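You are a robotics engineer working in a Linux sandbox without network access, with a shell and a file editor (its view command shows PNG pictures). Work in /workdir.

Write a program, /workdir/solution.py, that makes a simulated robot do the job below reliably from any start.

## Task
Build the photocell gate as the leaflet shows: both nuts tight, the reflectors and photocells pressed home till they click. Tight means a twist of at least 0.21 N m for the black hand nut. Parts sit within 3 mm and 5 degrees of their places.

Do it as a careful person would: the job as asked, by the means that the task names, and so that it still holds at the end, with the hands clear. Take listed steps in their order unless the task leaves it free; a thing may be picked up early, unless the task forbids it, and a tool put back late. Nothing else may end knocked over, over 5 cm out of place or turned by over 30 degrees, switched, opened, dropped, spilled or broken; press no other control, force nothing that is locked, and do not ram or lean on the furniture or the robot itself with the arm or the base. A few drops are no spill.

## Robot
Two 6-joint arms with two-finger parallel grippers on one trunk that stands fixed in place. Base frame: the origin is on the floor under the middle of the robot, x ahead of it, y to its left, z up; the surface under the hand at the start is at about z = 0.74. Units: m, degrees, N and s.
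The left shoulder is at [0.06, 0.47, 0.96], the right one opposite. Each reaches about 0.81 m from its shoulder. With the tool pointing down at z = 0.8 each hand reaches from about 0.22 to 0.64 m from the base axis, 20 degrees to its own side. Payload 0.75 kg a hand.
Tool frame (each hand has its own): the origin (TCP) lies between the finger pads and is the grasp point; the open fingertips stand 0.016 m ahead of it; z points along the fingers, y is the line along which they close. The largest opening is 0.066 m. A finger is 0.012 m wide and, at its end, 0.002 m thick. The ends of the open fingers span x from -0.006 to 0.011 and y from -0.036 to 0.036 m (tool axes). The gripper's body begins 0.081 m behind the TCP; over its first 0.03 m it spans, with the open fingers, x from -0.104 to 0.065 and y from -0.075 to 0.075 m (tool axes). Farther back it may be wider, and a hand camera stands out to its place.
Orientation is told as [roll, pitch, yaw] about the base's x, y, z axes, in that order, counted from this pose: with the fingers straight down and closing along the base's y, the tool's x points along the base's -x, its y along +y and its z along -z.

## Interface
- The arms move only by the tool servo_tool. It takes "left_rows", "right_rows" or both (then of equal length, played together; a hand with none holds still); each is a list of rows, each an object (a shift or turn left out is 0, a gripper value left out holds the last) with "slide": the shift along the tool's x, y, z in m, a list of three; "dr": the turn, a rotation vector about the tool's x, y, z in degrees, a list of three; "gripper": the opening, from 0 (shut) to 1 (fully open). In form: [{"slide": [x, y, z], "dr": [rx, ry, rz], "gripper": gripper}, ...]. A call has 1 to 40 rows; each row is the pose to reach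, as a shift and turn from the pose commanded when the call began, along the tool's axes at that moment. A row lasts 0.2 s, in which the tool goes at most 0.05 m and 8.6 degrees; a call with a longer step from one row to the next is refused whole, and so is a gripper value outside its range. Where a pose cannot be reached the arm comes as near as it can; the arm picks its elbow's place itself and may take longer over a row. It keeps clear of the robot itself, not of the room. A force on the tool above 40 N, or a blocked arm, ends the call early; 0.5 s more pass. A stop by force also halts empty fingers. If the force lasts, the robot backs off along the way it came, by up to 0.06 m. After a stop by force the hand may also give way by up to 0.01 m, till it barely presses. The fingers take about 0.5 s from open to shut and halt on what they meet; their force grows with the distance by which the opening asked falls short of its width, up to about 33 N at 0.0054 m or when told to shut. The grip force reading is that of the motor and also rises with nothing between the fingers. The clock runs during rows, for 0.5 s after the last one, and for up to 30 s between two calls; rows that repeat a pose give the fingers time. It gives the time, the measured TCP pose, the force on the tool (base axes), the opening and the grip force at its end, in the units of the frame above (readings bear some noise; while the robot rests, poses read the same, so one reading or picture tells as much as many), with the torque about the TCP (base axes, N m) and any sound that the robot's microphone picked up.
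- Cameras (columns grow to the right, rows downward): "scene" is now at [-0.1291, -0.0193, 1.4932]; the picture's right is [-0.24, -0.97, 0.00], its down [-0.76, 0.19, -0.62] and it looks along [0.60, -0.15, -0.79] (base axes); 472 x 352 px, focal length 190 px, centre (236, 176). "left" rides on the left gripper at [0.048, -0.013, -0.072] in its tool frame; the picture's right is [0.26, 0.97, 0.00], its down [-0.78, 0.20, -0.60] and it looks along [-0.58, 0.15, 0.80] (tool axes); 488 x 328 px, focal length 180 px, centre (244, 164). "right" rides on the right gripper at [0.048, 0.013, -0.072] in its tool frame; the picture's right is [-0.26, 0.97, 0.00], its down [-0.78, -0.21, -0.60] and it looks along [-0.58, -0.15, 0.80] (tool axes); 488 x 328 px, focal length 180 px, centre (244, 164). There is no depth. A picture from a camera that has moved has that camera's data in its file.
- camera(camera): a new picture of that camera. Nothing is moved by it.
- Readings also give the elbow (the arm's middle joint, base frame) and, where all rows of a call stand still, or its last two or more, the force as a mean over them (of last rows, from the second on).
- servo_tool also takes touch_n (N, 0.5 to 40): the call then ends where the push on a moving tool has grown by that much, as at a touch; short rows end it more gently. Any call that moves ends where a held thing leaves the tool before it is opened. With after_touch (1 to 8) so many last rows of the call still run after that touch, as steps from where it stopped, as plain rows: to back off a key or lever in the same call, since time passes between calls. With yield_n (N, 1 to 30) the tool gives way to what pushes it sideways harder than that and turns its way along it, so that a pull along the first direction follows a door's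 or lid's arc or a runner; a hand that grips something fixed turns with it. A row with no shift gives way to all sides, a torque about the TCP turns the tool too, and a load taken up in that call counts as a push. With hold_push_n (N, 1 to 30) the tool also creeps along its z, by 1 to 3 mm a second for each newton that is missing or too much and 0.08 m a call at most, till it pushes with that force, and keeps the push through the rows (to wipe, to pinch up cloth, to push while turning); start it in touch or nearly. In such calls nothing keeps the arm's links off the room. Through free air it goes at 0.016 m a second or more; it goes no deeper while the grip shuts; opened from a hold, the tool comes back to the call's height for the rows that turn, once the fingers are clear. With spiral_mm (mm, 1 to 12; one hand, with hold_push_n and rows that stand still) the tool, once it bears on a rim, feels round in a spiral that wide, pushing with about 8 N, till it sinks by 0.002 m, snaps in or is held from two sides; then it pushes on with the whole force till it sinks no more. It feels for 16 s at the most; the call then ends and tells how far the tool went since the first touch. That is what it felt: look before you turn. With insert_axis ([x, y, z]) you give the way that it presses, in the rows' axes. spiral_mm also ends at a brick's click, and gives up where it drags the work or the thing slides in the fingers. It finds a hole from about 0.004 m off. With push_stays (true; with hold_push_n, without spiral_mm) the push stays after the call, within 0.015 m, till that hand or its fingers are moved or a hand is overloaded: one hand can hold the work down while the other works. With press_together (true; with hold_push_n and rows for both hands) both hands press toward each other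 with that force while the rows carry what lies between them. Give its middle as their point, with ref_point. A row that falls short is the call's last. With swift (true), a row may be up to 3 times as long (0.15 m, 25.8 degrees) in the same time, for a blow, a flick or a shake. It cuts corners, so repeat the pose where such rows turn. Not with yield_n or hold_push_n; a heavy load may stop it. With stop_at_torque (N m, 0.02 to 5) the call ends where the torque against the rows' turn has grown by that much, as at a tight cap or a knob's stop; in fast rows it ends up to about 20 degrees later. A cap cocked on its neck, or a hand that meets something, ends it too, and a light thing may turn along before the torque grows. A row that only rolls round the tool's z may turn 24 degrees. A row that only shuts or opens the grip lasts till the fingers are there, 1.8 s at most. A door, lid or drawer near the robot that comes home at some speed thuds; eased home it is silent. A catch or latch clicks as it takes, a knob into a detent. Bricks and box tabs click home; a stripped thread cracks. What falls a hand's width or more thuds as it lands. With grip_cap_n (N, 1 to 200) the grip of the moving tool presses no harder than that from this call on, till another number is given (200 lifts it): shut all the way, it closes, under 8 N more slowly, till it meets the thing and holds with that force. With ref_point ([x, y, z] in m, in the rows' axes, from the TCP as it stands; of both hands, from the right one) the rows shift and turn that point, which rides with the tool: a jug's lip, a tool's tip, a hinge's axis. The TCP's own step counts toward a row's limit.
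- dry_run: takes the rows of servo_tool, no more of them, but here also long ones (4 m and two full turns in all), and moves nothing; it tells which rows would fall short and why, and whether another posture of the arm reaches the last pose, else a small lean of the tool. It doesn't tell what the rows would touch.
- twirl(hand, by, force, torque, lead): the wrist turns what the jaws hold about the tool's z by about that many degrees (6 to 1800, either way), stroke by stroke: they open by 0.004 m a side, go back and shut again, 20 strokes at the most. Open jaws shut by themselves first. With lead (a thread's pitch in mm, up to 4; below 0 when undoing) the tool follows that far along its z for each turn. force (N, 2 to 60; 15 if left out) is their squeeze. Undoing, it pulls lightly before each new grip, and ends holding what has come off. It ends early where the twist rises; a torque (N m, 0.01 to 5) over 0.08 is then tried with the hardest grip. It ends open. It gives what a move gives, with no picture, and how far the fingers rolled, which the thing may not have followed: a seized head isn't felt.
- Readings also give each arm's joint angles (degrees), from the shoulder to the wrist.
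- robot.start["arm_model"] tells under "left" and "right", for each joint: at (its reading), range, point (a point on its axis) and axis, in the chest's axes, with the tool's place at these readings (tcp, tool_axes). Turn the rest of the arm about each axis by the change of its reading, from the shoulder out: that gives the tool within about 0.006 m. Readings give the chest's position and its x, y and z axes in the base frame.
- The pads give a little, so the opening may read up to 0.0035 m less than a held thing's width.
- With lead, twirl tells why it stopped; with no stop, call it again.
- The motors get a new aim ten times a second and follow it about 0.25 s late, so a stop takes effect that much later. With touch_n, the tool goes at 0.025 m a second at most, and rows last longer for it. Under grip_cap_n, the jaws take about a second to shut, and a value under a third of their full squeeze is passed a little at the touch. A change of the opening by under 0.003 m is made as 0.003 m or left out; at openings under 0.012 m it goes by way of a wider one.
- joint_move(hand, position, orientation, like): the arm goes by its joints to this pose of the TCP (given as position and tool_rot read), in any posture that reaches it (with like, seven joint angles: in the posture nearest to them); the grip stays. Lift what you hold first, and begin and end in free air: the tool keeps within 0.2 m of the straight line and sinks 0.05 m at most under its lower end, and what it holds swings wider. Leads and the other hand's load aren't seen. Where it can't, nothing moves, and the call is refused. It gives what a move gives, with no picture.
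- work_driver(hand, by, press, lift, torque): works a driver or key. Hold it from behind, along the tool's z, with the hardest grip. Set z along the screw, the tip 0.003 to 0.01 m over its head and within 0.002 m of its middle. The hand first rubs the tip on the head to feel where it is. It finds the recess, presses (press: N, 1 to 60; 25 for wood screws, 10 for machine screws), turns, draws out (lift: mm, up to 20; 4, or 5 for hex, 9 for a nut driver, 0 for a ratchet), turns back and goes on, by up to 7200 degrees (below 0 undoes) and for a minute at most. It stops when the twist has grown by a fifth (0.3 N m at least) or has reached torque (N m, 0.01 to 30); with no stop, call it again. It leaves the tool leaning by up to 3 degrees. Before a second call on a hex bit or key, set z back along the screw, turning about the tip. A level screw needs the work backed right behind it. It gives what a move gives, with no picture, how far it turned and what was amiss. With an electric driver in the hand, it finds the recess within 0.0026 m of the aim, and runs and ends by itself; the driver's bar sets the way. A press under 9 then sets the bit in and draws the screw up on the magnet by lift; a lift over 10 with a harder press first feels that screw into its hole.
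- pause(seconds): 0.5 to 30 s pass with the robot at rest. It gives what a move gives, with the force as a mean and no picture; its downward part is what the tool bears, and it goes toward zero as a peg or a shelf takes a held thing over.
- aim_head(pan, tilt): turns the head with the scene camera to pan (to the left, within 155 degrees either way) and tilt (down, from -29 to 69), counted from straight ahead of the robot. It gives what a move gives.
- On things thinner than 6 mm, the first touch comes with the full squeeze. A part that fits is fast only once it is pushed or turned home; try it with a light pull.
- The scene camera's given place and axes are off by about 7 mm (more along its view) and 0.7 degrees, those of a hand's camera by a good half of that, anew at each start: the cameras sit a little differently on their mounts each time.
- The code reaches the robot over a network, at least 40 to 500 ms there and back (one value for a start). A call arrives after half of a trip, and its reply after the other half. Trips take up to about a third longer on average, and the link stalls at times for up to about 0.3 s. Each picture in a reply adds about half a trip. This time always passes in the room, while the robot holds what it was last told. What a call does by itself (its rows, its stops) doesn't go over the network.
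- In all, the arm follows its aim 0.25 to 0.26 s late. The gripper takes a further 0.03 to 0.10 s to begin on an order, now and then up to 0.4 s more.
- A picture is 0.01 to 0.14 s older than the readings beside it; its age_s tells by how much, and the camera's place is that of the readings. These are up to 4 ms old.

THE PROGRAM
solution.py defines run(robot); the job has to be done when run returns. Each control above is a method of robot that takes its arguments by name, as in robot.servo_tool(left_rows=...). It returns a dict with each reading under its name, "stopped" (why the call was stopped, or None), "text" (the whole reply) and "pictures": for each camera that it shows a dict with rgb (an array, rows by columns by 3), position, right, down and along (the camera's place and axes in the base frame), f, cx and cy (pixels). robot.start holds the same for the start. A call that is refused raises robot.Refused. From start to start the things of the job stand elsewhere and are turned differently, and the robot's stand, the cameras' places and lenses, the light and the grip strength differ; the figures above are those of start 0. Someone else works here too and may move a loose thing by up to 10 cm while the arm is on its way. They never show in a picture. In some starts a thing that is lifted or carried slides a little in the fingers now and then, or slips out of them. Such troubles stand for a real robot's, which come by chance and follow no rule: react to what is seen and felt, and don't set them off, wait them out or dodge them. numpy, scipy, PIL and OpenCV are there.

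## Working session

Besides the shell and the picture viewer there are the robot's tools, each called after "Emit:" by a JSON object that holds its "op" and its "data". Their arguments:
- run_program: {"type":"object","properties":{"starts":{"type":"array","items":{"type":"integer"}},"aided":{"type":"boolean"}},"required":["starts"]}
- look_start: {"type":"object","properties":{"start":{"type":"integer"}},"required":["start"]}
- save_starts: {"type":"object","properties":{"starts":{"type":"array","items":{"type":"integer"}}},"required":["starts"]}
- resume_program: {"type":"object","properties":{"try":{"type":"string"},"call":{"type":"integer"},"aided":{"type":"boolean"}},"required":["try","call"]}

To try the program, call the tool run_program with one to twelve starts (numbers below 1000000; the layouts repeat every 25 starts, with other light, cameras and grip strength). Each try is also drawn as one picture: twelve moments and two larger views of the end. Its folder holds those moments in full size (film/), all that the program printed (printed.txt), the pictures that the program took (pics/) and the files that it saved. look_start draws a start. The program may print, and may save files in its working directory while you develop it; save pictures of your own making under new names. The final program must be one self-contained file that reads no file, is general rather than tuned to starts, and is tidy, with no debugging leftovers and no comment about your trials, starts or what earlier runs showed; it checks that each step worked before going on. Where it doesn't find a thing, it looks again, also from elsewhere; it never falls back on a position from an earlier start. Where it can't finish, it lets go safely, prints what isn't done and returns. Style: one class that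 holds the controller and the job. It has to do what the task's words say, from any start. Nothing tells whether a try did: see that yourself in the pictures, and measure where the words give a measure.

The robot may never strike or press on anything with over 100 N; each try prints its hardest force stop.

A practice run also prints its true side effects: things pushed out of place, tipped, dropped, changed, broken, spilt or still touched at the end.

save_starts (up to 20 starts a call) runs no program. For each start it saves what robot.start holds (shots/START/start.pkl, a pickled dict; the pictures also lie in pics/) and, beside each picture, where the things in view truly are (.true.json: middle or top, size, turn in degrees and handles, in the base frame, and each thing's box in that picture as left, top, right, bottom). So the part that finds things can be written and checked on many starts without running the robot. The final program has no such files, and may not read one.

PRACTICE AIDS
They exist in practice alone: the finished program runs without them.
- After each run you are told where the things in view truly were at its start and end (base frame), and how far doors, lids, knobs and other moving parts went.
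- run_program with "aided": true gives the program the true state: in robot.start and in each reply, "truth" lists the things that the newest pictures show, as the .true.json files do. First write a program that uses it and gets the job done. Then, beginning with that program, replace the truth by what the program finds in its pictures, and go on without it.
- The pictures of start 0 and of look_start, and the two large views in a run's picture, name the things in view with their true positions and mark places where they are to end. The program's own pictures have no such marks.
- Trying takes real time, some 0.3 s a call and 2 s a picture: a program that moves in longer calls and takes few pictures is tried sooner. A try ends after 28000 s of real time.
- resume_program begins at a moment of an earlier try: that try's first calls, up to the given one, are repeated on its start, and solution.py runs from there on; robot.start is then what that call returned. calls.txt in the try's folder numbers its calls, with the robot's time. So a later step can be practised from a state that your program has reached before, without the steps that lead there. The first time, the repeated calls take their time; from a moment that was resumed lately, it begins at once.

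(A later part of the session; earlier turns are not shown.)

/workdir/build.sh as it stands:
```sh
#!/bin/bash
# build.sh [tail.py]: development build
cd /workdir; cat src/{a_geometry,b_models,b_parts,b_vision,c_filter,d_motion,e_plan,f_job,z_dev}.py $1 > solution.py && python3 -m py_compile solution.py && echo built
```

```bash
cd /workdir; cat src/f_job.py
```

```text
    # ------------------------------------------------------------ finding things

    def peek(self, hand, point, swing=0):
        """Looks at a point with a hand's camera. Tells whether the hand could get there."""
        for distance, lean in grid((0.3, 0.36), range(0, 60, 5)):
            tool = turn(Z, heading(point - SHOULDER[hand]) + swing) @ turn(Y, -lean) @ DOWN
            tool = frame(point - apply(tool, CAMERA[hand][:3, 3] + distance * unit(Z - X / 3))) @ tool
            if tool[2, 3] > 0.915 and self.reaches(hand, tool) and self.room(gripper(hand, WIDEST), tool, self.obstacles()) > 0.02:
                self.travel(hand, tool, WIDEST)
                self.look(hand)
                return True
        return False

    def overview(self, pan=0):
        for hand in HANDS:
            self.park(hand)
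        self.call("aim_head", pan=pan, tilt=50)
        self.look("scene")

    def survey(self):
        """A first look at everything, which also calibrates the arms against each other."""
        self.overview()
        for hand, side in (("right", -1), ("left", 1)):
            for base in self.all_of("base"):
                self.peek(hand, self.middle(base))
            for point in TABLE_POINTS[:4]:
                self.peek(hand, point * [1, side, 1])

    def search(self):
        """Looks around, first where something was last seen, until every part is found."""
        lost = self.last_seen[:-3:-1]
        table = [point * [1, side, 1] for point in TABLE_POINTS for side in (1, -1)]
        for swing in (0, 65, -65):
            doubtful = [self.middle(thing) for thing in self.things if thing.trust < 1 and thing.kind in HANDLING]
            for point in doubtful + lost + [None] + table:
                if not self.missing():
                    break
                if point is None:
                    self.overview(swing / 4)
                else:
                    any(self.peek(hand, point, swing) for hand in (HANDS if point[1] > -0.02 else HANDS[::-1]))
        self.not_found = self.missing()

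    # ------------------------------------------------------------ handling parts

    def confirm(self, hand, thing, planned):
        """Looks at a thing that is about to be gripped. Raises Setback if it is not as planned."""
        self.look(hand)
        if not (self.knows(thing) and self.fits(thing.fit)):
            thing.trust = min(thing.trust, 0)
            raise Setback(f"the {thing.kind} is not where it was")
        change = untwist(inverse(planned) @ self.pose(thing))
        if norm(change[:3]) > 0.012 or norm(change[3:]) > 10 * DEG:
            raise Setback(f"the {thing.kind} does not lie as it seemed to")

    def take_hold(self, hand, thing, grasp):
        """Comes down on a thing and closes the fingers on it."""
        width, opening, planned = HANDLING[thing.kind].width, HANDLING[thing.kind].opening, self.pose(thing)
        self.travel(hand, lifted(planned @ grasp, HOVER), WIDEST)
        self.confirm(hand, thing, planned)
        if self.room(gripper(hand, opening), self.pose(thing) @ grasp, self.obstacles(thing)) < -4 * MM:
            raise Setback(f"something is in the way of the {thing.kind}")
        self.glide(hand, lifted(self.pose(thing) @ grasp, 0.018), opening=opening)
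        self.confirm(hand, thing, planned)
        self.glide(hand, self.pose(thing) @ grasp)
        self.settle(hand, self.pose(thing) @ grasp, PAD, 1.2 * MM)
        local = inverse(self.tool(hand)) @ self.pose(thing)
        if not -5 < self.grip(hand, 0) - width < 4:
            self.grip(hand, opening)
            self.glide(hand, lifted(self.tool(hand), HOVER))
            self.loosen(thing, doubts(4, 0, 0, 5))
            self.look(hand)
            raise Setback(f"the fingers did not close well on the {thing.kind}")
        # The pads centre the thing and square it up; along them it stays as it was.
        error = untwist(frame(-PAD) @ local @ grasp @ frame(PAD)) * [1, 0, 1, 0, 1, 0]
        local = frame(PAD) @ twist(error) @ frame(-PAD) @ inverse(squared(thing.kind, grasp))
        self.attach(thing, hand, local, GRIP_DOUBT)

    def inspect_load(self, hand):
        """Looks how the held thing sits in the fingers now, and tells whether that was seen. Raises Setback if it is gone."""
        for _ in range(2):
            self.check_load(hand)
            self.look(hand)
            if self.fits(self.held(hand).fit):
                return True
        return False

    def pick(self, hand, thing, grasp):
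        rise = self.rise(thing)
        self.take_hold(hand, thing, grasp)
        self.lifted_kinds.add(thing.kind)
        self.glide(hand, lifted(self.tool(hand), rise))
        self.inspect_load(hand)

    def let_go(self, hand, parent, local, spread, rise=HOVER):
        """Opens the fingers on a thing that now stands by itself, rises, and looks at it."""
        thing = self.held(hand)
        self.grip(hand, HANDLING[thing.kind].opening)
        self.attach(thing, parent, local, spread)
        self.glide(hand, lifted(self.tool(hand), rise), 10 * MM)
        self.grip(hand, WIDEST)
        self.look(hand)
        thing.trust = 2 * self.fits(thing.fit)

    def put_down(self, hand, pose):
        thing = self.held(hand)
        self.travel(hand, lifted(pose @ inverse(thing.local), 0.018))
        self.inspect_load(hand)
        if self.room(thing.shape, pose, self.obstacles()) < 2 * MM:
            raise Setback(f"the place for the {thing.kind} is taken")
        self.glide(hand, lifted(pose @ inverse(thing.local), -1.5 * MM), 4 * MM)
        self.check_load(hand)
        if norm((self.pose(thing) - pose)[:3, 3]) > 0.015:
            raise Setback(f"the {thing.kind} does not get down to the table")
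        rest = self.rested(thing.kind, self.pose(thing))
        self.let_go(hand, None, rest, resting_doubts(rest, 2))

    def set_aside(self, hand):
        """Puts down what a hand holds, wherever there is room."""
        thing = self.held(hand)
        if thing:
            obstacles = self.obstacles()
            spots = self.free_spots(thing, obstacles + self.site())
            pose = self.put_down_pose(hand, thing, inverse(thing.local), spots, obstacles)[1]
            if pose is None:
                raise Setback(f"there is no room to put down the {thing.kind}")
            self.put_down(hand, pose)

    def move(self, thing, keep_out=None):
        """Takes a loose thing to a better place. Tells whether there was a way to."""
        plan = self.plan_move(thing, keep_out or self.site())
        if plan:
            hand, grasp, pose = plan
            self.pick(hand, thing, grasp)
            self.put_down(hand, pose)
        return bool(plan)

    def tow(self, thing, trouble):
        """Slides a long thing to where it gives less trouble, or first moves a part that is in its way."""
        plan = self.plan_tow(thing, trouble)
        if not plan:
            return False
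        hand, grasp, poses, in_way = plan
        if in_way:
            swept = [(thing.shape, pose, 0.02) for pose in poses] + [(gripper(hand, WIDEST), pose @ grasp, 0) for pose in poses]
            site = [(MODELS["gate"], poses[-1], 0)] if thing is self.base else self.site()
            return any(self.move(other, swept + site) for other in in_way)
        self.take_hold(hand, thing, grasp)
        lag = np.zeros(3)
        try:
            for pose in poses[1:] + [poses[-1]] * 2:
                goal = pose @ grasp
                self.follow(hand, line(frame(lag) @ self.tool(hand), frame(lag) @ goal, 0.01))
                lag = lag + 0.8 * (goal - self.tool(hand))[:3, 3] * [1, 1, 0]
                lag *= min(1, 0.055 / norm(lag))
                self.check_load(hand)
            self.follow(hand, line(frame(0.5 * lag) @ self.tool(hand), self.tool(hand), 0.01))
        finally:
            if self.held(hand):
                self.let_go(hand, None, self.rested(thing.kind, self.pose(thing)), doubts(4, 0.3, 0.1, 4))
        return True

    def bring_near(self, thing):
        """Makes a part easier for the left hand to take. Tells whether anything could be done."""
        if thing.kind == "bar" and thing.parent is None and self.bar_trouble(thing.local) > 2.5 and self.tow(thing, self.bar_trouble):
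            return True
        near = [other for other in self.things if self.is_loose(other) and norm(self.middle(other) - self.middle(thing)) < 0.12]
        near.sort(key=lambda other: norm(self.middle(other) - self.middle(thing)))
        return self.move(thing) or any(self.move(other, self.site() + [(thing.shape, self.pose(thing), 0.05)])
                                       for other in near if other is not thing)

    def fetch(self, kind, place):
        """Gets a part of a kind into the left hand, gripped so that it can be fitted at a place."""
        for _ in range(8):
            parts = sorted((thing for thing in self.all_of(kind) if thing.seat is None and thing.trust > 0),
                           key=lambda thing: (thing.parent is not self.base, thing.trust < 2, norm(self.middle(thing)[:2] - HANDOVER)))
            for thing in parts:
                found = self.fitting_grasp(thing, self.pose(thing), place)
                if found:
                    self.pick("left", thing, found[1])
                    return thing
            if not any(self.bring_near(thing) for thing in parts):
                break
        self.not_found = []
        raise Setback(f"no {kind} can be got hold of")

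    # ------------------------------------------------------------ fitting parts

    def touch_pose(self, thing, place, entry):
        return self.entries(thing.kind, place)[entry] @ inverse(thing.local)

    def confirm_base(self, planned):
        """Raises Setback unless the last picture showed the base, or what is built on it, near a planned pose."""
        if not any(self.fits(other.fit) for other in self.things if other is self.base or other.seat is not None):
            self.base.trust = min(self.base.trust, 0)
        if self.base.trust < 1 or norm((self.base.local - planned)[:3, 3]) > 0.02:
            raise Setback("the base is not where it was")

    def bring(self, thing, place):
        """Carries the held part to above its place, and tells in which of its like poses it is to go on."""
        found, planned = self.best_entry(thing.kind, place, inverse(thing.local)), self.base.local
        if not found:
            raise Setback(f"there is no room to fit the {thing.kind}")
        height, aside = 0.045 if thing.kind == "block" else 0.018, LOOK_FROM.get(thing.kind, (0, 0, 0))
        self.travel("left", lifted(self.touch_pose(thing, place, found[1]), height) @ frame(aside))
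        self.inspect_load("left")
        self.confirm_base(planned)
        if thing.kind in LOOK_FROM:
            self.glide("left", lifted(self.touch_pose(thing, place, found[1]), height - 7 * MM))
        return found[1]

    def line_up(self, thing, place, entry, shift):
        """Holds the part just above where it goes on, shifted sideways. Gives the tool's pose at first touch."""
        touch = frame(shift) @ self.touch_pose(thing, place, entry)
        self.glide("left", lifted(touch, 5 * MM), 4 * MM)
        for _ in range(3):
            before, planned = touch @ inverse(self.tool("left")), self.base.local
            if not self.inspect_load("left"):
                raise Setback(f"it is not clear how the {thing.kind} sits in the fingers")
            self.confirm_base(planned)
            touch = frame(shift) @ self.touch_pose(thing, place, entry)
            change = norm(apply(touch @ inverse(self.tool("left")) - before, self.middle(thing)))
            self.settle("left", lifted(touch, 4 * MM), thing.local[:3, 3], 0.7 * MM)
            if change < 1.5 * MM:
                break
        return touch

    def sunk(self, thing, touch):
        """How far the held part is below where it first touches."""
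        return apply(touch - self.tool("left"), thing.local[:3, 3])[2]

    def feel_in(self, thing, touch):
        """Lowers the held part step by step, with a small circling push where it sticks. Tells whether it has sunk in."""
        around, enough = np.arange(16) * np.pi / 4, HANDLING[thing.kind].sure * MM
        # A photocell would swing in the fingers under such a push.
        widths = [] if thing.kind == "photocell" else [4 * MM, 2 * MM]
        self.glide("left", lifted(touch, -1.5 * MM), 2.5 * MM)
        while self.sunk(thing, touch) < enough:
            before = self.sunk(thing, touch)
            self.glide("left", lifted(touch, -before - 3.5 * MM), 2.5 * MM)
            self.check_load("left")
            if self.sunk(thing, touch) < min(before + 1.5 * MM, enough):
                if not widths:
                    return False
                circle = widths.pop() * np.c_[np.cos(around), np.sin(around)]
                self.bear("left", thing.local[:3, 3], [12], np.r_[circle, np.zeros((2, 2))])
        return True

    def press_home(self, thing, touch):
        """Takes a part that has found its way down to its seat. Tells whether it got there, with a click if it has one."""
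        depth, foot = HANDLING[thing.kind].depth * MM, thing.local[:3, 3]
        if thing.kind == "nut":
            return True
        # A block is let drop the last bit, or its post would meet the palm.
        rest = depth - self.sunk(thing, touch) - 4 * MM * (thing.kind == "block")
        self.glide("left", frame(apply(self.tool("left") - touch, foot) - Z * rest) @ touch, 4 * MM)
        self.check_load("left")
        if thing.kind == "block":
            return self.sunk(thing, touch) > depth - 0.012
        for force in (12, 20, 27, 33) if thing.kind in CLICKING else (12,):
            self.bear("left", foot, [force - 4, force, force])
            if self.clicked() or self.sunk(thing, touch) > depth + 0.015:
                break
        self.bear("left", foot, [force / 2, 0])
        self.check_load("left")
        # A post that sticks halfway rights itself and drops once it is let go.
        enough = depth / 2 if thing.kind == "post" else depth - 4 * MM
        return self.clicked() if thing.kind in CLICKING else self.sunk(thing, touch) > enough

    def clicked(self):
        return "snap" in self.sounds or "click" in self.sounds

    def insert(self, thing, place):
        """Puts the held part on at its place and lets it go there."""
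        entry, seat, patience = self.bring(thing, place), seat_pose(thing.kind, place), len(SHIFTS)
        for shift in SHIFTS:
            touch = self.line_up(thing, place, entry, self.base.local[:3, :2] @ shift)
            if not self.best_entry(thing.kind, place, inverse(thing.local)):
                raise Setback(f"the {thing.kind} has slid too far in the fingers")
            entered = self.feel_in(thing, touch)
            if entered and self.press_home(thing, touch):
                break
            self.glide("left", lifted(self.tool("left"), self.sunk(thing, touch) + 0.01), 4 * MM)
            self.loosen(self.base, doubts(0.7, 0, 0, 0.4))
            patience -= 6 if entered else 1
            if patience <= 0:
                raise Setback(f"the {thing.kind} does not go on")
        if thing.kind == "nut":
            self.roll("left", -STROKE - self.aim["left"][5], stop_at_torque=0.15)
            seat = lifted(seat, 7 * MM)
        self.let_go("left", self.base, seat, doubts(0.7, 3, 1.5, 2), HOVER + 0.085 * (thing.kind == "block"))

    def sits(self, thing, seat):
        """Tells whether a part that was left at its seat has clicked, or else is seen to sit there."""
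        if thing.kind in CLICKING:
            return self.clicked()
        error = untwist(inverse(seat) @ thing.local)
        home = error[2] < 2.5 * MM and norm(error[:2]) < 3 * MM and norm(error[3:]) < 4.5 * DEG
        return self.knows(thing) and self.fits(thing.fit) and (home or thing.kind == "nut")

    def accept(self, thing, place):
        """Enters a part that was left at its place as fitted. In doubt it is looked at from other sides."""
        seat = seat_pose(thing.kind, place)
        for swing in (0, 50, -50):
            if self.knows(thing) and not self.sits(thing, seat):
                self.loosen(thing, doubts(0.5, 2, 1, 1))
                self.peek("left", self.middle(thing), swing)
        if not self.sits(thing, seat):
            raise Setback(f"the {thing.kind} does not sit well")
        if thing.kind == "nut":
            self.attach(thing, self.base, lifted(seat, (thing.local - seat)[2, 3]), doubts(0.6, 2, 0.3, 1))
        else:
            self.attach(thing, self.base, seat, doubts(0.6, 0.4, 0.4, 1))
        thing.seat, thing.trust = place, 3

    def look_at_seat(self, kind, place):
        """Sees whether a part that was lost above its place has fallen into it."""
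        seat = self.base.local @ seat_pose(kind, place)
        if norm((self.tool("left") - seat)[:2, 3]) < 0.1:
            self.glide("left", self.raised("left", self.tool("left"), self.tool("left")[2, 3] + HANDLING[kind].depth * MM + HOVER))
            self.grip("left", WIDEST)
            thing = self.add(kind, self.base, lifted(seat_pose(kind, place), 3 * MM), doubts(0.7, 4, 1.5, 2))
            self.look("left")
            if self.fits(thing.fit) and thing.fit.match > 0.7:
                self.accept(thing, place)
            else:
                self.forget(thing)

    def wind_up(self, degrees):
        """Lifts the open fingers clear of the bar and turns the wrist back to an angle."""
        self.glide("left", lifted(self.tool("left"), 0.014))
        self.roll("left", degrees - self.aim["left"][5])

    def reach_round(self, nut, point):
        """Lowers the open fingers round a nut on its stud, with a point of the tool on its axis."""
        for _ in range(2):
            self.loosen(nut, doubts(0.2, 1.2, 0, 0))
            self.look("left")
            if self.fits(nut.fit):
                break
        else:
            self.forget(nut)
            raise Setback("the nut is not on its stud")
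        middle = np.r_[self.middle(nut)[:2], self.base.local[2, 3] + (HANDLING["nut"].seat + 12) * MM]
        goal = frame(middle) @ turn(Z, heading(self.tool("left")[:3, 1]) - 90) @ DOWN @ frame(-point)
        if norm((goal - self.tool("left"))[:2, 3]) > 6 * MM:
            self.glide("left", lifted(goal, 0.02))
        self.glide("left", goal)
        self.settle("left", goal, point, 1.2 * MM)

    def twist_felt(self, degrees):
        """Turns the wrist on a little, and tells the twist that it then bears."""
        self.roll("left", -degrees)
        return self.reading["left_torque"][2]

    def tighten(self, nut):
        """Turns a seated nut on in small steps with the full grip. Gives the most twist beyond the wrist's friction."""
        self.wind_up(90)
        friction = np.mean([self.twist_felt(6) for _ in range(5)])
        self.reach_round(nut, PAD)
        self.grip("left", 0)
        twists, most = [0, 0], 0
        while most < TWIST and len(twists) < 28 and self.opening("left") / MM > HANDLING["nut"].width - 4.5:
            twists.append(self.twist_felt(2 if twists[-1] > 0.1 else 5) - friction)
            most = max(most, np.mean(twists[-3:]))
        self.grip("left", WIDEST)
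        return most

    def screw_down(self, nut):
        """Runs a nut down its stud stroke by stroke, with a light grip, and then tightens it."""
        above = frame(self.middle(nut) + Z * HOVER) @ turn(Z, heading(self.middle(nut) - SHOULDER["left"])) @ DOWN
        if norm((above - self.tool("left"))[:3, 3]) > 0.03:
            self.travel("left", above, WIDEST)
        stops = 0
        for _ in range(16):
            self.wind_up(STROKE)
            self.reach_round(nut, PAD * Z)
            self.grip("left", 0, LIGHT_GRIP)
            stops = 0 if self.roll("left", -2 * STROKE, stop_at_torque=0.09) else stops + 1
            self.grip("left", WIDEST)
            seated = stops and nut.local[2, 3] / MM < HANDLING["nut"].seat + 1 + 1.5 * stops
            tight = seated and self.tighten(nut) > LEAST_TWIST
            if tight:
                break
        self.glide("left", lifted(self.tool("left"), HOVER), 10 * MM)
        if not tight:
            raise Setback("the nut does not get tight")

    # ------------------------------------------------------------ the job

    def place_base(self):
        """Slides the base toward where it is best built on. Tells whether that is done."""
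        return self.base_trouble(self.base.local) < 1.5 or not self.tow(self.base, self.base_trouble)

    def clear_site(self):
        """Moves a part that the growing gate would hem in. Tells whether none is left."""
        for thing in filter(self.is_loose, self.things):
            distance, obstacles = self.room(thing.shape, thing.local, self.site()), self.obstacles(thing) + self.site()
            if norm(self.middle(thing) - self.middle(self.base)) < 0.3 and thing.kind != "reflector" and (distance < 0.012 or not any(
                    cost < 6 for hand in HANDS for cost, _ in islice(
                        self.picks(hand, thing, thing.local, grasp_set(thing.kind, "move"), obstacles), 1))):
                if self.move(thing):
                    return False
        return True

    def prepare(self):
        """Makes the site ready to build on; the base is only slid while it is bare of posts. Tells whether that is done."""
        return (self.fitted("post", POST_PLACES[0]) or self.place_base()) and self.clear_site()

    def fit(self, kind, place):
        """One step of the leaflet."""
        try:
            if not self.fitted(kind, place):
                thing, self.sounds = self.fetch(kind, place), ""
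                self.insert(thing, place)
                self.accept(thing, place)
            if kind == "nut":
                self.screw_down(self.fitted(kind, place))
        except Setback:
            if kind in self.missing() and not self.held("left"):
                self.look_at_seat(kind, place)
            raise
        return True

    def attempt(self, step, *arguments):
        """Repeats a step until it tells that it is done; before each go the hands are emptied and lost parts found."""
        patience = 12
        while patience > 0:
            patience -= 1
            try:
                for hand in HANDS:
                    self.set_aside(hand)
                if self.missing() not in ([], self.not_found):
                    self.search()
                if step(*arguments):
                    return True
            except Setback as setback:
                print("Setback:", setback)
                patience -= 2
        return False

    def build(self):
        """Does the job, and crosses off each step that is done."""
        with suppress(Setback):
            self.survey()
        rounds = 0
        while self.steps and rounds < 3:
            self.attempt(self.prepare)
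            if self.attempt(self.fit, *self.steps[0]):
                self.steps, rounds = self.steps[1:], 0
            else:
                rounds += 1

    def finish(self):
        """Leaves the hands empty and clear of the work."""
        for hand in HANDS:
            for _ in range(3):
                with suppress(Setback):
                    self.set_aside(hand)
                    self.park(hand)
```

```bash
cd /workdir; ./build.sh; rm -rf src027; cp -r src src027
```

```text
built
```

Emit:
{"op": "run_program", "data": {"starts": [49,50,53,55,59,60,61,63,66,67,69,71], "aided": true}}

```text
start 49: the program ran to its end; ended at 1826 s after 786 calls; force stops 0; side effects: none; picture: runs/027_start49/film.png
truly, at the start (base frame, m): gate base middle [0.374, 0.275, 0.759], turned 177.0 degrees; gate post middle [0.56, 0.296, 0.816], turned -90.0 degrees; guide block middle [0.399, 0.398, 0.755], turned -28.0 degrees; gate post middle [0.56, 0.244, 0.816], turned -90.0 degrees; guide block middle [0.63, 0.307, 0.755], turned -166.0 degrees; cross bar middle [0.485, 0.106, 0.747], turned -168.0 degrees; black hand nut middle [0.459, -0.03, 0.748], turned 163.0 degrees; black hand nut middle [0.352, -0.206, 0.748], turned -140.0 degrees; barrel photocell middle [0.296, -0.206, 0.783], turned 179.0 degrees; reflector middle [0.491, -0.084, 0.747], turned 162.0 degrees; barrel photocell middle [0.535, -0.403, 0.783], turned 18.0 degrees; reflector middle [0.644, -0.261, 0.747], turned -104.0 degrees; barrel photocell middle [0.405, -0.094, 0.783], turned 18.0 degrees; reflector middle [0.354, -0.064, 0.747], turned -87.0 degrees
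truly, at the end (base frame, m): gate base middle [0.386, 0.368, 0.759], turned -148.0 degrees; gate post middle [0.295, 0.31, 0.825], turned -151.0 degrees; guide block middle [0.477, 0.426, 0.793], turned -150.0 degrees; guide block middle [0.295, 0.31, 0.793], turned -150.0 degrees; cross bar middle [0.386, 0.368, 0.875], turned -147.0 degrees; black hand nut middle [0.477, 0.426, 0.891], turned -90.0 degrees; black hand nut middle [0.295, 0.31, 0.891], turned -148.0 degrees; barrel photocell middle [0.386, 0.369, 0.885], turned -116.0 degrees; reflector middle [0.386, 0.368, 0.761], turned -62.0 degrees; barrel photocell middle [0.342, 0.34, 0.885], turned 107.0 degrees; reflector middle [0.342, 0.34, 0.761], turned 78.0 degrees; barrel photocell middle [0.43, 0.397, 0.885], turned 81.0 degrees; reflector middle [0.43, 0.396, 0.761], turned -40.0 degrees
Setback: the photocell slipped out of the fingers
LEFT [] 786 calls cpu 73

start 50: the program ran to its end; ended at 1630 s after 775 calls; force stops 0; side effects: none; picture: runs/027_start50/film.png
truly, at the start (base frame, m): gate base middle [0.47, 0.025, 0.759], turned -90.0 degrees; gate post middle [0.56, 0.296, 0.816], turned -90.0 degrees; guide block middle [0.344, 0.085, 0.755], turned 110.0 degrees; gate post middle [0.56, 0.244, 0.816], turned -90.0 degrees; guide block middle [0.338, 0.197, 0.755], turned 171.0 degrees; cross bar middle [0.61, 0.054, 0.747], turned 77.0 degrees; black hand nut middle [0.634, -0.267, 0.748], turned -156.0 degrees; black hand nut middle [0.455, -0.165, 0.748], turned -64.0 degrees; barrel photocell middle [0.253, -0.245, 0.783], turned 68.0 degrees; reflector middle [0.305, -0.222, 0.747], turned -148.0 degrees; barrel photocell middle [0.509, -0.33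, 0.783], turned 133.0 degrees; reflector middle [0.312, -0.319, 0.747], turned -96.0 degrees; barrel photocell middle [0.562, -0.318, 0.783], turned -153.0 degrees; reflector middle [0.341, -0.006, 0.747], turned -111.0 degrees
truly, at the end (base frame, m): gate base middle [0.408, 0.345, 0.759], turned -94.0 degrees; gate post middle [0.414, 0.453, 0.825], turned -97.0 degrees; guide block middle [0.401, 0.237, 0.793], turned 84.0 degrees; gate post middle [0.401, 0.237, 0.825], turned -6.0 degrees; guide block middle [0.414, 0.453, 0.793], turned -95.0 degrees; cross bar middle [0.407, 0.345, 0.875], turned -93.0 degrees; black hand nut middle [0.414, 0.453, 0.891], turned -57.0 degrees; black hand nut middle [0.401, 0.237, 0.891], turned -35.0 degrees; barrel photocell middle [0.404, 0.293, 0.885], turned 69.0 degrees; reflector middle [0.408, 0.345, 0.761], turned -48.0 degrees; barrel photocell middle [0.407, 0.345, 0.885], turned -139.0 degrees; reflector middle [0.411, 0.397, 0.761], turned -15.0 degrees; barrel photocell middle [0.41, 0.397, 0.885], turned -119.0 degrees; reflector middle [0.404, 0.293, 0.761], turned -115.0 degrees
Setback: the base is not where it was
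LEFT [] 775 calls cpu 74

start 53: the program ran to its end; ended at 1758 s after 795 calls; force stops 0; side effects: none; picture: runs/027_start53/film.png
truly, at the start (base frame, m): gate base middle [0.41, 0.052, 0.759], turned -3.0 degrees; gate post middle [0.56, 0.296, 0.816], turned -90.0 degrees; guide block middle [0.262, 0.256, 0.755], turned -24.0 degrees; gate post middle [0.56, 0.244, 0.816], turned -90.0 degrees; guide block middle [0.485, 0.165, 0.755], turned -11.0 degrees; cross bar middle [0.61, 0.059, 0.747], turned -81.0 degrees; black hand nut middle [0.529, -0.119, 0.748], turned 174.0 degrees; black hand nut middle [0.703, -0.182, 0.748], turned 120.0 degrees; barrel photocell middle [0.387, -0.216, 0.783], turned -116.0 degrees; reflector middle [0.445, -0.137, 0.747], turned 144.0 degrees; barrel photocell middle [0.538, -0.043, 0.783], turned -89.0 degrees; reflector middle [0.367, -0.281, 0.747], turned 156.0 degrees; barrel photocell middle [0.527, -0.251, 0.783], turned -87.0 degrees; reflector middle [0.53, -0.301, 0.747], turned -128.0 degrees
truly, at the end (base frame, m): gate base middle [0.374, 0.268, 0.759], turned 70.0 degrees; gate post middle [0.336, 0.166, 0.825], turned -113.0 degrees; guide block middle [0.411, 0.369, 0.793], turned 68.0 degrees; gate post middle [0.411, 0.369, 0.825], turned -22.0 degrees; guide block middle [0.336, 0.166, 0.793], turned 67.0 degrees; cross bar middle [0.373, 0.267, 0.875], turned -110.0 degrees; black hand nut middle [0.411, 0.369, 0.891], turned -40.0 degrees; black hand nut middle [0.336, 0.166, 0.891], turned 50.0 degrees; barrel photocell middle [0.391, 0.316, 0.885], turned -47.0 degrees; reflector middle [0.392, 0.316, 0.761], turned -169.0 degrees; barrel photocell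 middle [0.373, 0.267, 0.885], turned -50.0 degrees; reflector middle [0.374, 0.268, 0.761], turned -150.0 degrees; barrel photocell middle [0.356, 0.218, 0.885], turned -19.0 degrees; reflector middle [0.356, 0.219, 0.761], turned -90.0 degrees
LEFT [] 795 calls cpu 76

start 55: the program ran to its end; ended at 1648 s after 819 calls; force stops 0; side effects: none; picture: runs/027_start55/film.png
truly, at the start (base frame, m): gate base middle [0.488, 0.024, 0.759], turned -95.0 degrees; gate post middle [0.56, 0.296, 0.816], turned -90.0 degrees; guide block middle [0.546, 0.395, 0.755], turned -52.0 degrees; gate post middle [0.56, 0.244, 0.816], turned -90.0 degrees; guide block middle [0.337, -0.026, 0.755], turned 42.0 degrees; cross bar middle [0.376, 0.27, 0.747], turned -26.0 degrees; black hand nut middle [0.292, -0.258, 0.748], turned -164.0 degrees; black hand nut middle [0.465, -0.298, 0.748], turned 61.0 degrees; barrel photocell middle [0.604, -0.03, 0.783], turned -62.0 degrees; reflector middle [0.513, -0.211, 0.747], turned 101.0 degrees; barrel photocell middle [0.589, 0.096, 0.783], turned 71.0 degrees; reflector middle [0.394, -0.229, 0.747], turned 148.0 degrees; barrel photocell middle [0.382, -0.146, 0.783], turned -151.0 degrees; reflector middle [0.575, -0.085, 0.747], turned -177.0 degrees
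truly, at the end (base frame, m): gate base middle [0.394, 0.247, 0.759], turned -72.0 degrees; gate post middle [0.359, 0.349, 0.825], turned -74.0 degrees; guide block middle [0.36, 0.349, 0.793], turned -74.0 degrees; gate post middle [0.428, 0.144, 0.825], turned -74.0 degrees; guide block middle [0.428, 0.144, 0.793], turned 106.0 degrees; cross bar middle [0.393, 0.247, 0.875], turned -71.0 degrees; black hand nut middle [0.427, 0.144, 0.891], turned 144.0 degrees; black hand nut middle [0.358, 0.349, 0.891], turned 111.0 degrees; barrel photocell middle [0.393, 0.247, 0.886], turned -30.0 degrees; reflector middle [0.378, 0.296, 0.761], turned 166.0 degrees; barrel photocell middle [0.376, 0.296, 0.886], turned 78.0 degrees; reflector middle [0.41, 0.198, 0.761], turned -164.0 degrees; barrel photocell middle [0.41, 0.197, 0.886], turned -116.0 degrees; reflector middle [0.394, 0.247, 0.761], turned -115.0 degrees
LEFT [] 819 calls cpu 68

start 59: the program ran to its end; ended at 1644 s after 708 calls; force stops 0; side effects: none; picture: runs/027_start59/film.png
truly, at the start (base frame, m): gate base middle [0.487, 0.061, 0.759], turned -93.0 degrees; gate post middle [0.56, 0.296, 0.816], turned -90.0 degrees; guide block middle [0.424, 0.297, 0.755], turned 29.0 degrees; gate post middle [0.56, 0.244, 0.816], turned -90.0 degrees; guide block middle [0.244, 0.056, 0.755], turned -45.0 degrees; cross bar middle [0.588, 0.057, 0.747], turned -86.0 degrees; black hand nut middle [0.359, -0.024, 0.748], turned -33.0 degrees; black hand nut middle [0.648, -0.149, 0.748], turned 59.0 degrees; barrel photocell middle [0.443, -0.129, 0.783], turned 73.0 degrees; reflector middle [0.321, -0.332, 0.747], turned -164.0 degrees; barrel photocell middle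 [0.435, -0.226, 0.783], turned 151.0 degrees; reflector middle [0.382, -0.121, 0.747], turned 21.0 degrees; barrel photocell middle [0.372, -0.271, 0.783], turned -36.0 degrees; reflector middle [0.363, 0.1, 0.747], turned -72.0 degrees
truly, at the end (base frame, m): gate base middle [0.366, 0.339, 0.759], turned -67.0 degrees; gate post middle [0.323, 0.439, 0.825], turned -70.0 degrees; guide block middle [0.323, 0.438, 0.793], turned 111.0 degrees; gate post middle [0.408, 0.24, 0.825], turned -69.0 degrees; guide block middle [0.408, 0.24, 0.793], turned 111.0 degrees; cross bar middle [0.365, 0.339, 0.875], turned -67.0 degrees; black hand nut middle [0.408, 0.24, 0.891], turned -99.0 degrees; black hand nut middle [0.323, 0.439, 0.891], turned 27.0 degrees; barrel photocell middle [0.386, 0.291, 0.885], turned 111.0 degrees; reflector middle [0.345, 0.387, 0.761], turned -97.0 degrees; barrel photocell middle [0.365, 0.339, 0.885], turned -143.0 degrees; reflector middle [0.366, 0.339, 0.761], turned 46.0 degrees; barrel photocell middle [0.345, 0.387, 0.885], turned 26.0 degrees; reflector middle [0.386, 0.291, 0.761], turned -64.0 degrees
Setback: the reflector is not where it was
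LEFT [] 708 calls cpu 64

start 60: the program ran to its end; ended at 1471 s after 659 calls; force stops 0; side effects: none; picture: runs/027_start60/film.png
truly, at the start (base frame, m): gate base middle [0.409, 0.305, 0.759], turned -91.0 degrees; gate post middle [0.56, 0.296, 0.816], turned -90.0 degrees; guide block middle [0.543, 0.404, 0.755], turned 14.0 degrees; gate post middle [0.56, 0.244, 0.816], turned -90.0 degrees; guide block middle [0.611, 0.107, 0.755], turned -137.0 degrees; cross bar middle [0.413, 0.012, 0.747], turned -98.0 degrees; black hand nut middle [0.492, -0.031, 0.748], turned -95.0 degrees; barrel photocell middle [0.525, 0.023, 0.783], turned -156.0 degrees; reflector middle [0.747, -0.27, 0.747], turned -108.0 degrees; barrel photocell middle [0.658, -0.262, 0.783], turned 0.0 degrees; reflector middle [0.535, -0.198, 0.747], turned 86.0 degrees; barrel photocell middle [0.29, -0.282, 0.783], turned 137.0 degrees; reflector middle [0.28, -0.174, 0.747], turned -18.0 degrees
truly, at the end (base frame, m): gate base middle [0.409, 0.305, 0.759], turned -91.0 degrees; gate post middle [0.411, 0.413, 0.825], turned -93.0 degrees; guide block middle [0.411, 0.413, 0.793], turned 86.0 degrees; gate post middle [0.407, 0.197, 0.825], turned -2.0 degrees; guide block middle [0.407, 0.197, 0.793], turned -93.0 degrees; cross bar middle [0.408, 0.305, 0.875], turned -91.0 degrees; black hand nut middle [0.41, 0.413, 0.891], turned -117.0 degrees; black hand nut middle [0.407, 0.197, 0.891], turned -143.0 degrees; barrel photocell middle [0.408, 0.305, 0.885], turned -137.0 degrees; reflector middle [0.41, 0.357, 0.761], turned -8.0 degrees; barrel photocell middle [0.407, 0.253, 0.885], turned 74.0 degrees; reflector middle [0.409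, 0.305, 0.761], turned 174.0 degrees; barrel photocell middle [0.409, 0.357, 0.885], turned -154.0 degrees; reflector middle [0.408, 0.253, 0.761], turned 7.0 degrees
LEFT [] 659 calls cpu 67

start 61: the program ran to its end; ended at 1775 s after 858 calls; force stops 0; side effects: none; picture: runs/027_start61/film.png
truly, at the start (base frame, m): gate base middle [0.475, 0.045, 0.759], turned -88.0 degrees; gate post middle [0.56, 0.296, 0.816], turned -90.0 degrees; guide block middle [0.487, 0.239, 0.755], turned 149.0 degrees; gate post middle [0.56, 0.244, 0.816], turned -90.0 degrees; guide block middle [0.344, 0.157, 0.755], turned 114.0 degrees; cross bar middle [0.591, 0.072, 0.747], turned -98.0 degrees; black hand nut middle [0.376, -0.057, 0.748], turned -166.0 degrees; black hand nut middle [0.493, -0.205, 0.748], turned -121.0 degrees; barrel photocell middle [0.611, -0.14, 0.785], turned 149.0 degrees; reflector middle [0.534, -0.322, 0.747], turned 129.0 degrees; barrel photocell middle [0.421, -0.251, 0.783], turned -168.0 degrees; reflector middle [0.336, -0.19, 0.747], turned -48.0 degrees; barrel photocell middle [0.552, -0.173, 0.783], turned 76.0 degrees; reflector middle [0.387, 0.055, 0.747], turned -50.0 degrees; leaflet middle [0.785, 0.005, 0.873], turned -97.0 degrees
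truly, at the end (base frame, m): gate base middle [0.384, 0.38, 0.759], turned -78.0 degrees; gate post middle [0.362, 0.486, 0.825], turned -81.0 degrees; guide block middle [0.362, 0.485, 0.793], turned -81.0 degrees; gate post middle [0.407, 0.274, 0.825], turned 9.0 degrees; guide block middle [0.406, 0.274, 0.793], turned 99.0 degrees; cross bar middle [0.384, 0.379, 0.875], turned -78.0 degrees; black hand nut middle [0.407, 0.274, 0.891], turned 159.0 degrees; black hand nut middle [0.362, 0.486, 0.891], turned -41.0 degrees; barrel photocell middle [0.373, 0.43, 0.885], turned -138.0 degrees; reflector middle [0.374, 0.431, 0.761], turned -132.0 degrees; barrel photocell middle [0.395, 0.328, 0.885], turned -96.0 degrees; reflector middle [0.384, 0.38, 0.761], turned -7.0 degrees; barrel photocell middle [0.384, 0.379, 0.885], turned 178.0 degrees; reflector middle [0.395, 0.329, 0.761], turned -24.0 degrees
LEFT [] 858 calls cpu 75

start 63: the program ran to its end; ended at 1502 s after 732 calls; force stops 0; side effects: none; picture: runs/027_start63/film.png
truly, at the start (base frame, m): gate base middle [0.482, -0.007, 0.759], turned -86.0 degrees; gate post middle [0.56, 0.296, 0.816], turned -90.0 degrees; guide block middle [0.299, 0.234, 0.755], turned 145.0 degrees; gate post middle [0.56, 0.244, 0.816], turned -90.0 degrees; guide block middle [0.568, 0.392, 0.755], turned -26.0 degrees; cross bar middle [0.578, 0.073, 0.747], turned -90.0 degrees; black hand nut middle [0.644, -0.057, 0.748], turned -27.0 degrees; black hand nut middle [0.495, -0.219, 0.748], turned -99.0 degrees; barrel photocell middle [0.621, -0.156, 0.783], turned -47.0 degrees; reflector middle [0.55, -0.249, 0.747], turned 110.0 degrees; barrel photocell middle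 [0.423, -0.285, 0.783], turned 103.0 degrees; reflector middle [0.336, -0.106, 0.747], turned -74.0 degrees; barrel photocell middle [0.395, 0.068, 0.783], turned -124.0 degrees; reflector middle [0.361, -0.251, 0.747], turned -85.0 degrees
truly, at the end (base frame, m): gate base middle [0.367, 0.348, 0.759], turned -73.0 degrees; gate post middle [0.335, 0.451, 0.825], turned -76.0 degrees; guide block middle [0.399, 0.245, 0.793], turned -75.0 degrees; gate post middle [0.399, 0.245, 0.825], turned -76.0 degrees; guide block middle [0.335, 0.451, 0.793], turned -75.0 degrees; cross bar middle [0.367, 0.348, 0.875], turned -73.0 degrees; black hand nut middle [0.335, 0.451, 0.891], turned 31.0 degrees; black hand nut middle [0.399, 0.245, 0.891], turned -107.0 degrees; barrel photocell middle [0.352, 0.398, 0.885], turned 47.0 degrees; reflector middle [0.351, 0.397, 0.761], turned -157.0 degrees; barrel photocell middle [0.367, 0.348, 0.885], turned 165.0 degrees; reflector middle [0.382, 0.298, 0.761], turned -41.0 degrees; barrel photocell middle [0.383, 0.299, 0.885], turned -109.0 degrees; reflector middle [0.367, 0.348, 0.761], turned -8.0 degrees
LEFT [] 732 calls cpu 65

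start 66: the program ran to its end; ended at 756 s after 331 calls; force stops 0; side effects: none; picture: runs/027_start66/film.png
truly, at the start (base frame, m): gate base middle [0.451, -0.018, 0.759], turned -96.0 degrees; gate post middle [0.56, 0.296, 0.816], turned -90.0 degrees; guide block middle [0.367, 0.264, 0.755], turned 71.0 degrees; gate post middle [0.56, 0.244, 0.816], turned -90.0 degrees; guide block middle [0.45, 0.356, 0.755], turned 116.0 degrees; cross bar middle [0.618, 0.037, 0.747], turned -86.0 degrees; black hand nut middle [0.554, -0.392, 0.748], turned -92.0 degrees; black hand nut middle [0.292, -0.253, 0.748], turned 66.0 degrees; barrel photocell middle [0.496, -0.297, 0.783], turned -39.0 degrees; reflector middle [0.321, 0.031, 0.747], turned -71.0 degrees; barrel photocell middle [0.661, -0.276, 0.783], turned 118.0 degrees; reflector middle [0.495, -0.205, 0.747], turned 1.0 degrees; barrel photocell middle [0.282, -0.124, 0.783], turned 26.0 degrees; reflector middle [0.389, -0.267, 0.747], turned 53.0 degrees
truly, at the end (base frame, m): gate base middle [0.362, 0.317, 0.759], turned -78.0 degrees; gate post middle [0.34, 0.423, 0.825], turned -78.0 degrees; guide block middle [0.34, 0.423, 0.793], turned 102.0 degrees; gate post middle [0.384, 0.212, 0.825], turned -78.0 degrees; guide block middle [0.385, 0.211, 0.793], turned 102.0 degrees; cross bar middle [0.632, -0.048, 0.747], turned -87.0 degrees; black hand nut middle [0.554, -0.392, 0.748], turned -92.0 degrees; black hand nut middle [0.292, -0.253, 0.748], turned 66.0 degrees; barrel photocell middle [0.496, -0.297, 0.783], turned -39.0 degrees; reflector middle [0.373, 0.267, 0.761], turned -44.0 degrees; barrel photocell middle [0.661, -0.276, 0.783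], turned 118.0 degrees; reflector middle [0.351, 0.368, 0.761], turned 58.0 degrees; barrel photocell middle [0.282, -0.124, 0.783], turned 26.0 degrees; reflector middle [0.362, 0.317, 0.761], turned 110.0 degrees
Setback: the bar does not lie as it seemed to
Setback: no bar can be got hold of
Setback: no bar can be got hold of
Setback: no bar can be got hold of
Setback: no bar can be got hold of
Setback: no bar can be got hold of
Setback: no bar can be got hold of
Setback: no bar can be got hold of
Setback: no bar can be got hold of
Setback: no bar can be got hold of
Setback: no bar can be got hold of
Setback: no bar can be got hold of
LEFT [('bar', 0), ('nut', -108), ('nut', 108), ('photocell', -52), ('photocell', 0), ('photocell', 52)] 331 calls cpu 56

start 67: the program ran to its end; ended at 2062 s after 899 calls; force stops 0; side effects: none; picture: runs/027_start67/film.png
truly, at the start (base frame, m): gate base middle [0.418, -0.085, 0.759], turned -167.0 degrees; gate post middle [0.61, 0.296, 0.816], turned -90.0 degrees; guide block middle [0.485, 0.34, 0.755], turned 115.0 degrees; gate post middle [0.61, 0.244, 0.816], turned -90.0 degrees; guide block middle [0.467, 0.083, 0.755], turned 60.0 degrees; cross bar middle [0.636, 0.043, 0.747], turned -74.0 degrees; black hand nut middle [0.529, -0.277, 0.748], turned -131.0 degrees; black hand nut middle [0.582, -0.385, 0.748], turned -149.0 degrees; barrel photocell middle [0.778, -0.302, 0.783], turned -24.0 degrees; reflector middle [0.416, -0.272, 0.747], turned 86.0 degrees; barrel photocell middle [0.674, -0.38, 0.783], turned 150.0 degrees; reflector middle [0.58, -0.2, 0.747], turned 17.0 degrees; barrel photocell middle [0.672, -0.284, 0.783], turned -150.0 degrees; reflector middle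 [0.511, 0.178, 0.747], turned 11.0 degrees
truly, at the end (base frame, m): gate base middle [0.336, 0.294, 0.759], turned 102.0 degrees; gate post middle [0.314, 0.399, 0.825], turned -81.0 degrees; guide block middle [0.358, 0.188, 0.793], turned 101.0 degrees; gate post middle [0.358, 0.188, 0.825], turned -169.0 degrees; guide block middle [0.314, 0.399, 0.793], turned 99.0 degrees; cross bar middle [0.336, 0.293, 0.875], turned -78.0 degrees; black hand nut middle [0.358, 0.188, 0.891], turned -128.0 degrees; black hand nut middle [0.314, 0.399, 0.891], turned -117.0 degrees; barrel photocell middle [0.326, 0.344, 0.885], turned 30.0 degrees; reflector middle [0.336, 0.294, 0.761], turned 140.0 degrees; barrel photocell middle [0.336, 0.293, 0.885], turned -130.0 degrees; reflector middle [0.326, 0.345, 0.761], turned 89.0 degrees; barrel photocell middle [0.347, 0.242, 0.885], turned -76.0 degrees; reflector middle [0.347, 0.243, 0.761], turned 5.0 degrees
Setback: the fingers did not close well on the photocell
LEFT [] 899 calls cpu 83

start 69: the program ran to its end; ended at 1799 s after 716 calls; force stops 0; side effects: none; picture: runs/027_start69/film.png
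truly, at the start (base frame, m): gate base middle [0.391, 0.102, 0.759], turned 178.0 degrees; gate post middle [0.56, 0.296, 0.816], turned -90.0 degrees; guide block middle [0.399, 0.217, 0.755], turned 73.0 degrees; gate post middle [0.56, 0.244, 0.816], turned -90.0 degrees; guide block middle [0.432, 0.307, 0.755], turned -43.0 degrees; cross bar middle [0.6, 0.053, 0.747], turned -106.0 degrees; black hand nut middle [0.419, -0.327, 0.748], turned -72.0 degrees; black hand nut middle [0.475, -0.231, 0.748], turned -34.0 degrees; barrel photocell middle [0.412, -0.017, 0.783], turned -102.0 degrees; reflector middle [0.5, -0.015, 0.747], turned 134.0 degrees; barrel photocell middle [0.441, -0.1, 0.783], turned 14.0 degrees; reflector middle [0.354, 0.013, 0.747], turned -106.0 degrees; barrel photocell middle [0.628, -0.172, 0.783], turned 170.0 degrees; reflector middle [0.499, -0.343, 0.747], turned 4.0 degrees
truly, at the end (base frame, m): gate base middle [0.353, 0.262, 0.759], turned -121.0 degrees; gate post middle [0.298, 0.17, 0.825], turned -122.0 degrees; guide block middle [0.298, 0.169, 0.793], turned 58.0 degrees; gate post middle [0.407, 0.355, 0.825], turned -32.0 degrees; guide block middle [0.408, 0.355, 0.793], turned -122.0 degrees; cross bar middle [0.352, 0.262, 0.875], turned 60.0 degrees; black hand nut middle [0.297, 0.17, 0.891], turned -105.0 degrees; black hand nut middle [0.407, 0.355, 0.891], turned -13.0 degrees; barrel photocell middle [0.379, 0.307, 0.886], turned -73.0 degrees; reflector middle [0.353, 0.262, 0.761], turned 179.0 degrees; barrel photocell middle [0.352, 0.262, 0.886], turned 58.0 degrees; reflector middle [0.379, 0.307, 0.761], turned -76.0 degrees; barrel photocell middle [0.326, 0.218, 0.886], turned -133.0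 degrees; reflector middle [0.326, 0.217, 0.761], turned 63.0 degrees
LEFT [] 716 calls cpu 78

start 71: the program ran to its end; ended at 1583 s after 718 calls; force stops 0; side effects: none; picture: runs/027_start71/film.png
truly, at the start (base frame, m): gate base middle [0.424, 0.091, 0.759], turned -10.0 degrees; gate post middle [0.56, 0.296, 0.816], turned -90.0 degrees; guide block middle [0.402, 0.278, 0.755], turned 100.0 degrees; gate post middle [0.56, 0.244, 0.816], turned -90.0 degrees; guide block middle [0.393, 0.374, 0.755], turned 32.0 degrees; cross bar middle [0.344, -0.241, 0.747], turned 80.0 degrees; black hand nut middle [0.639, -0.273, 0.748], turned 170.0 degrees; black hand nut middle [0.507, -0.134, 0.748], turned -119.0 degrees; barrel photocell middle [0.624, -0.026, 0.783], turned 118.0 degrees; reflector middle [0.458, -0.032, 0.747], turned 139.0 degrees; barrel photocell middle [0.415, -0.296, 0.783], turned -154.0 degrees; reflector middle [0.443, -0.366, 0.747], turned 86.0 degrees; barrel photocell middle [0.485, -0.191, 0.783], turned -13.0 degrees; reflector middle [0.428, -0.171, 0.747], turned 92.0 degrees
truly, at the end (base frame, m): gate base middle [0.368, 0.234, 0.759], turned -51.0 degrees; gate post middle [0.3, 0.319, 0.825], turned -144.0 degrees; guide block middle [0.3, 0.319, 0.793], turned 127.0 degrees; gate post middle [0.436, 0.15, 0.825], turned -53.0 degrees; guide block middle [0.436, 0.15, 0.793], turned 127.0 degrees; cross bar middle [0.368, 0.235, 0.875], turned 129.0 degrees; black hand nut middle [0.3, 0.319, 0.891], turned -139.0 degrees; black hand nut middle [0.436, 0.15, 0.891], turned -91.0 degrees; barrel photocell middle [0.335, 0.275, 0.885], turned 159.0 degrees; reflector middle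 [0.401, 0.194, 0.761], turned 176.0 degrees; barrel photocell middle [0.368, 0.235, 0.885], turned -91.0 degrees; reflector middle [0.336, 0.275, 0.761], turned 155.0 degrees; barrel photocell middle [0.401, 0.194, 0.885], turned 39.0 degrees; reflector middle [0.368, 0.234, 0.761], turned 159.0 degrees
LEFT [] 718 calls cpu 66
```

```bash
cd /workdir; grep -v "settle\|bear" runs/027_start66/log.txt | cut -c1-260 | grep -n "tow\|pick\|SETBACK\|DONE\|put at\|survey\|search" | head -70
```

```text
1:[27 72s] survey [] bas(436,-16,741 y84 t0)t3 pos(544,246,745 y90 t0)t3 pos(544,299,745 y90 t0)t3 bar(603,39,740 y94 t0)t3 blo(351,266,741 y161 t0)t2 blo(434,359,741 y26 t0)t3 ref(374,-266,740 y-0 t0)t3 ref(306,32,740 y-0 t0)t3 ref(480,-203,739 y0 t0)t3 nut(277
2:[27 72s] tow base (436,-16,741 y84 t0) 21.8 ('left', '(348,316,741 y105 t0)', ['block', 'block'])
3:[27 72s] pick left block (351,266,741 y161 t0) lean 0
5:[44 112s]   put at (580,480,740 y-179 t0) now (582,480,741 y-179 t0) 0.92 0.98
6:[44 112s] tow base (436,-16,741 y84 t0) 21.7 ('left', '(348,316,741 y105 t0)', ['block'])
7:[44 112s] pick left block (434,359,741 y26 t0) lean 0
9:[59 143s]   put at (600,400,740 y-7 t0) now (601,401,740 y-7 t0) 0.88 0.98
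10:[59 143s] tow base (436,-16,741 y84 t0) 21.8 ('left', '(348,316,741 y105 t0)', [])
12:[90 204s] pick left reflector (306,33,740 y-0 t0) lean 0
19:[120 264s] DONE reflector -52
21:[121 267s] pick right reflector (374,-265,740 y-0 t0) lean 0
23:[137 303s]   put at (320,20,740 y32 t0) now (319,19,740 y32 t0) 0.88 0.99
24:[137 303s] pick left reflector (319,19,740 y32 t0) lean 0
31:[166 366s] DONE reflector 0
33:[167 368s] pick right reflector (480,-203,740 y1 t0) lean 0
35:[184 409s]   put at (320,20,740 y32 t0) now (318,20,740 y31 t0) 0.92 0.99
36:[184 409s] pick left reflector (318,20,740 y31 t0) lean 0
43:[214 475s] DONE reflector 52
45:[215 478s] pick left post (545,247,745 y90 t0) lean 0
51:[238 522s] DONE post -108
53:[239 525s] pick left post (545,299,745 y90 t0) lean 0
60:[263 577s] DONE post 108
62:[264 580s] pick left block (601,400,740 y-7 t0) lean 0
68:[289 636s] DONE block -108
70:[290 639s] pick left block (583,480,740 y-179 t0) lean 0
78:[316 697s] DONE block 108
80:[317 700s] tow bar (603,39,740 y94 t0) 7.5 ('left', '(449,59,740 y146 t0)', [])
81:SETBACK the bar does not lie as it seemed to
83:[320 713s] tow bar (618,-46,740 y93 t0) 15.7 None
84:SETBACK no bar can be got hold of
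86:[321 716s] tow bar (618,-46,740 y93 t0) 15.7 None
87:SETBACK no bar can be got hold of
89:[322 720s] tow bar (618,-46,740 y93 t0) 15.7 None
90:SETBACK no bar can be got hold of
92:[323 723s] tow bar (618,-46,740 y93 t0) 15.7 None
93:SETBACK no bar can be got hold of
95:[324 727s] tow bar (618,-46,740 y93 t0) 15.7 None
96:SETBACK no bar can be got hold of
98:[325 730s] tow bar (618,-46,740 y93 t0) 15.7 None
99:SETBACK no bar can be got hold of
101:[326 734s] tow bar (618,-46,740 y93 t0) 15.7 None
102:SETBACK no bar can be got hold of
104:[327 737s] tow bar (618,-46,740 y93 t0) 15.7 None
105:SETBACK no bar can be got hold of
107:[328 740s] tow bar (618,-46,740 y93 t0) 15.7 None
108:SETBACK no bar can be got hold of
110:[329 744s] tow bar (618,-46,740 y93 t0) 15.7 None
111:SETBACK no bar can be got hold of
113:[330 747s] tow bar (618,-46,740 y93 t0) 15.7 None
114:SETBACK no bar can be got hold of
```

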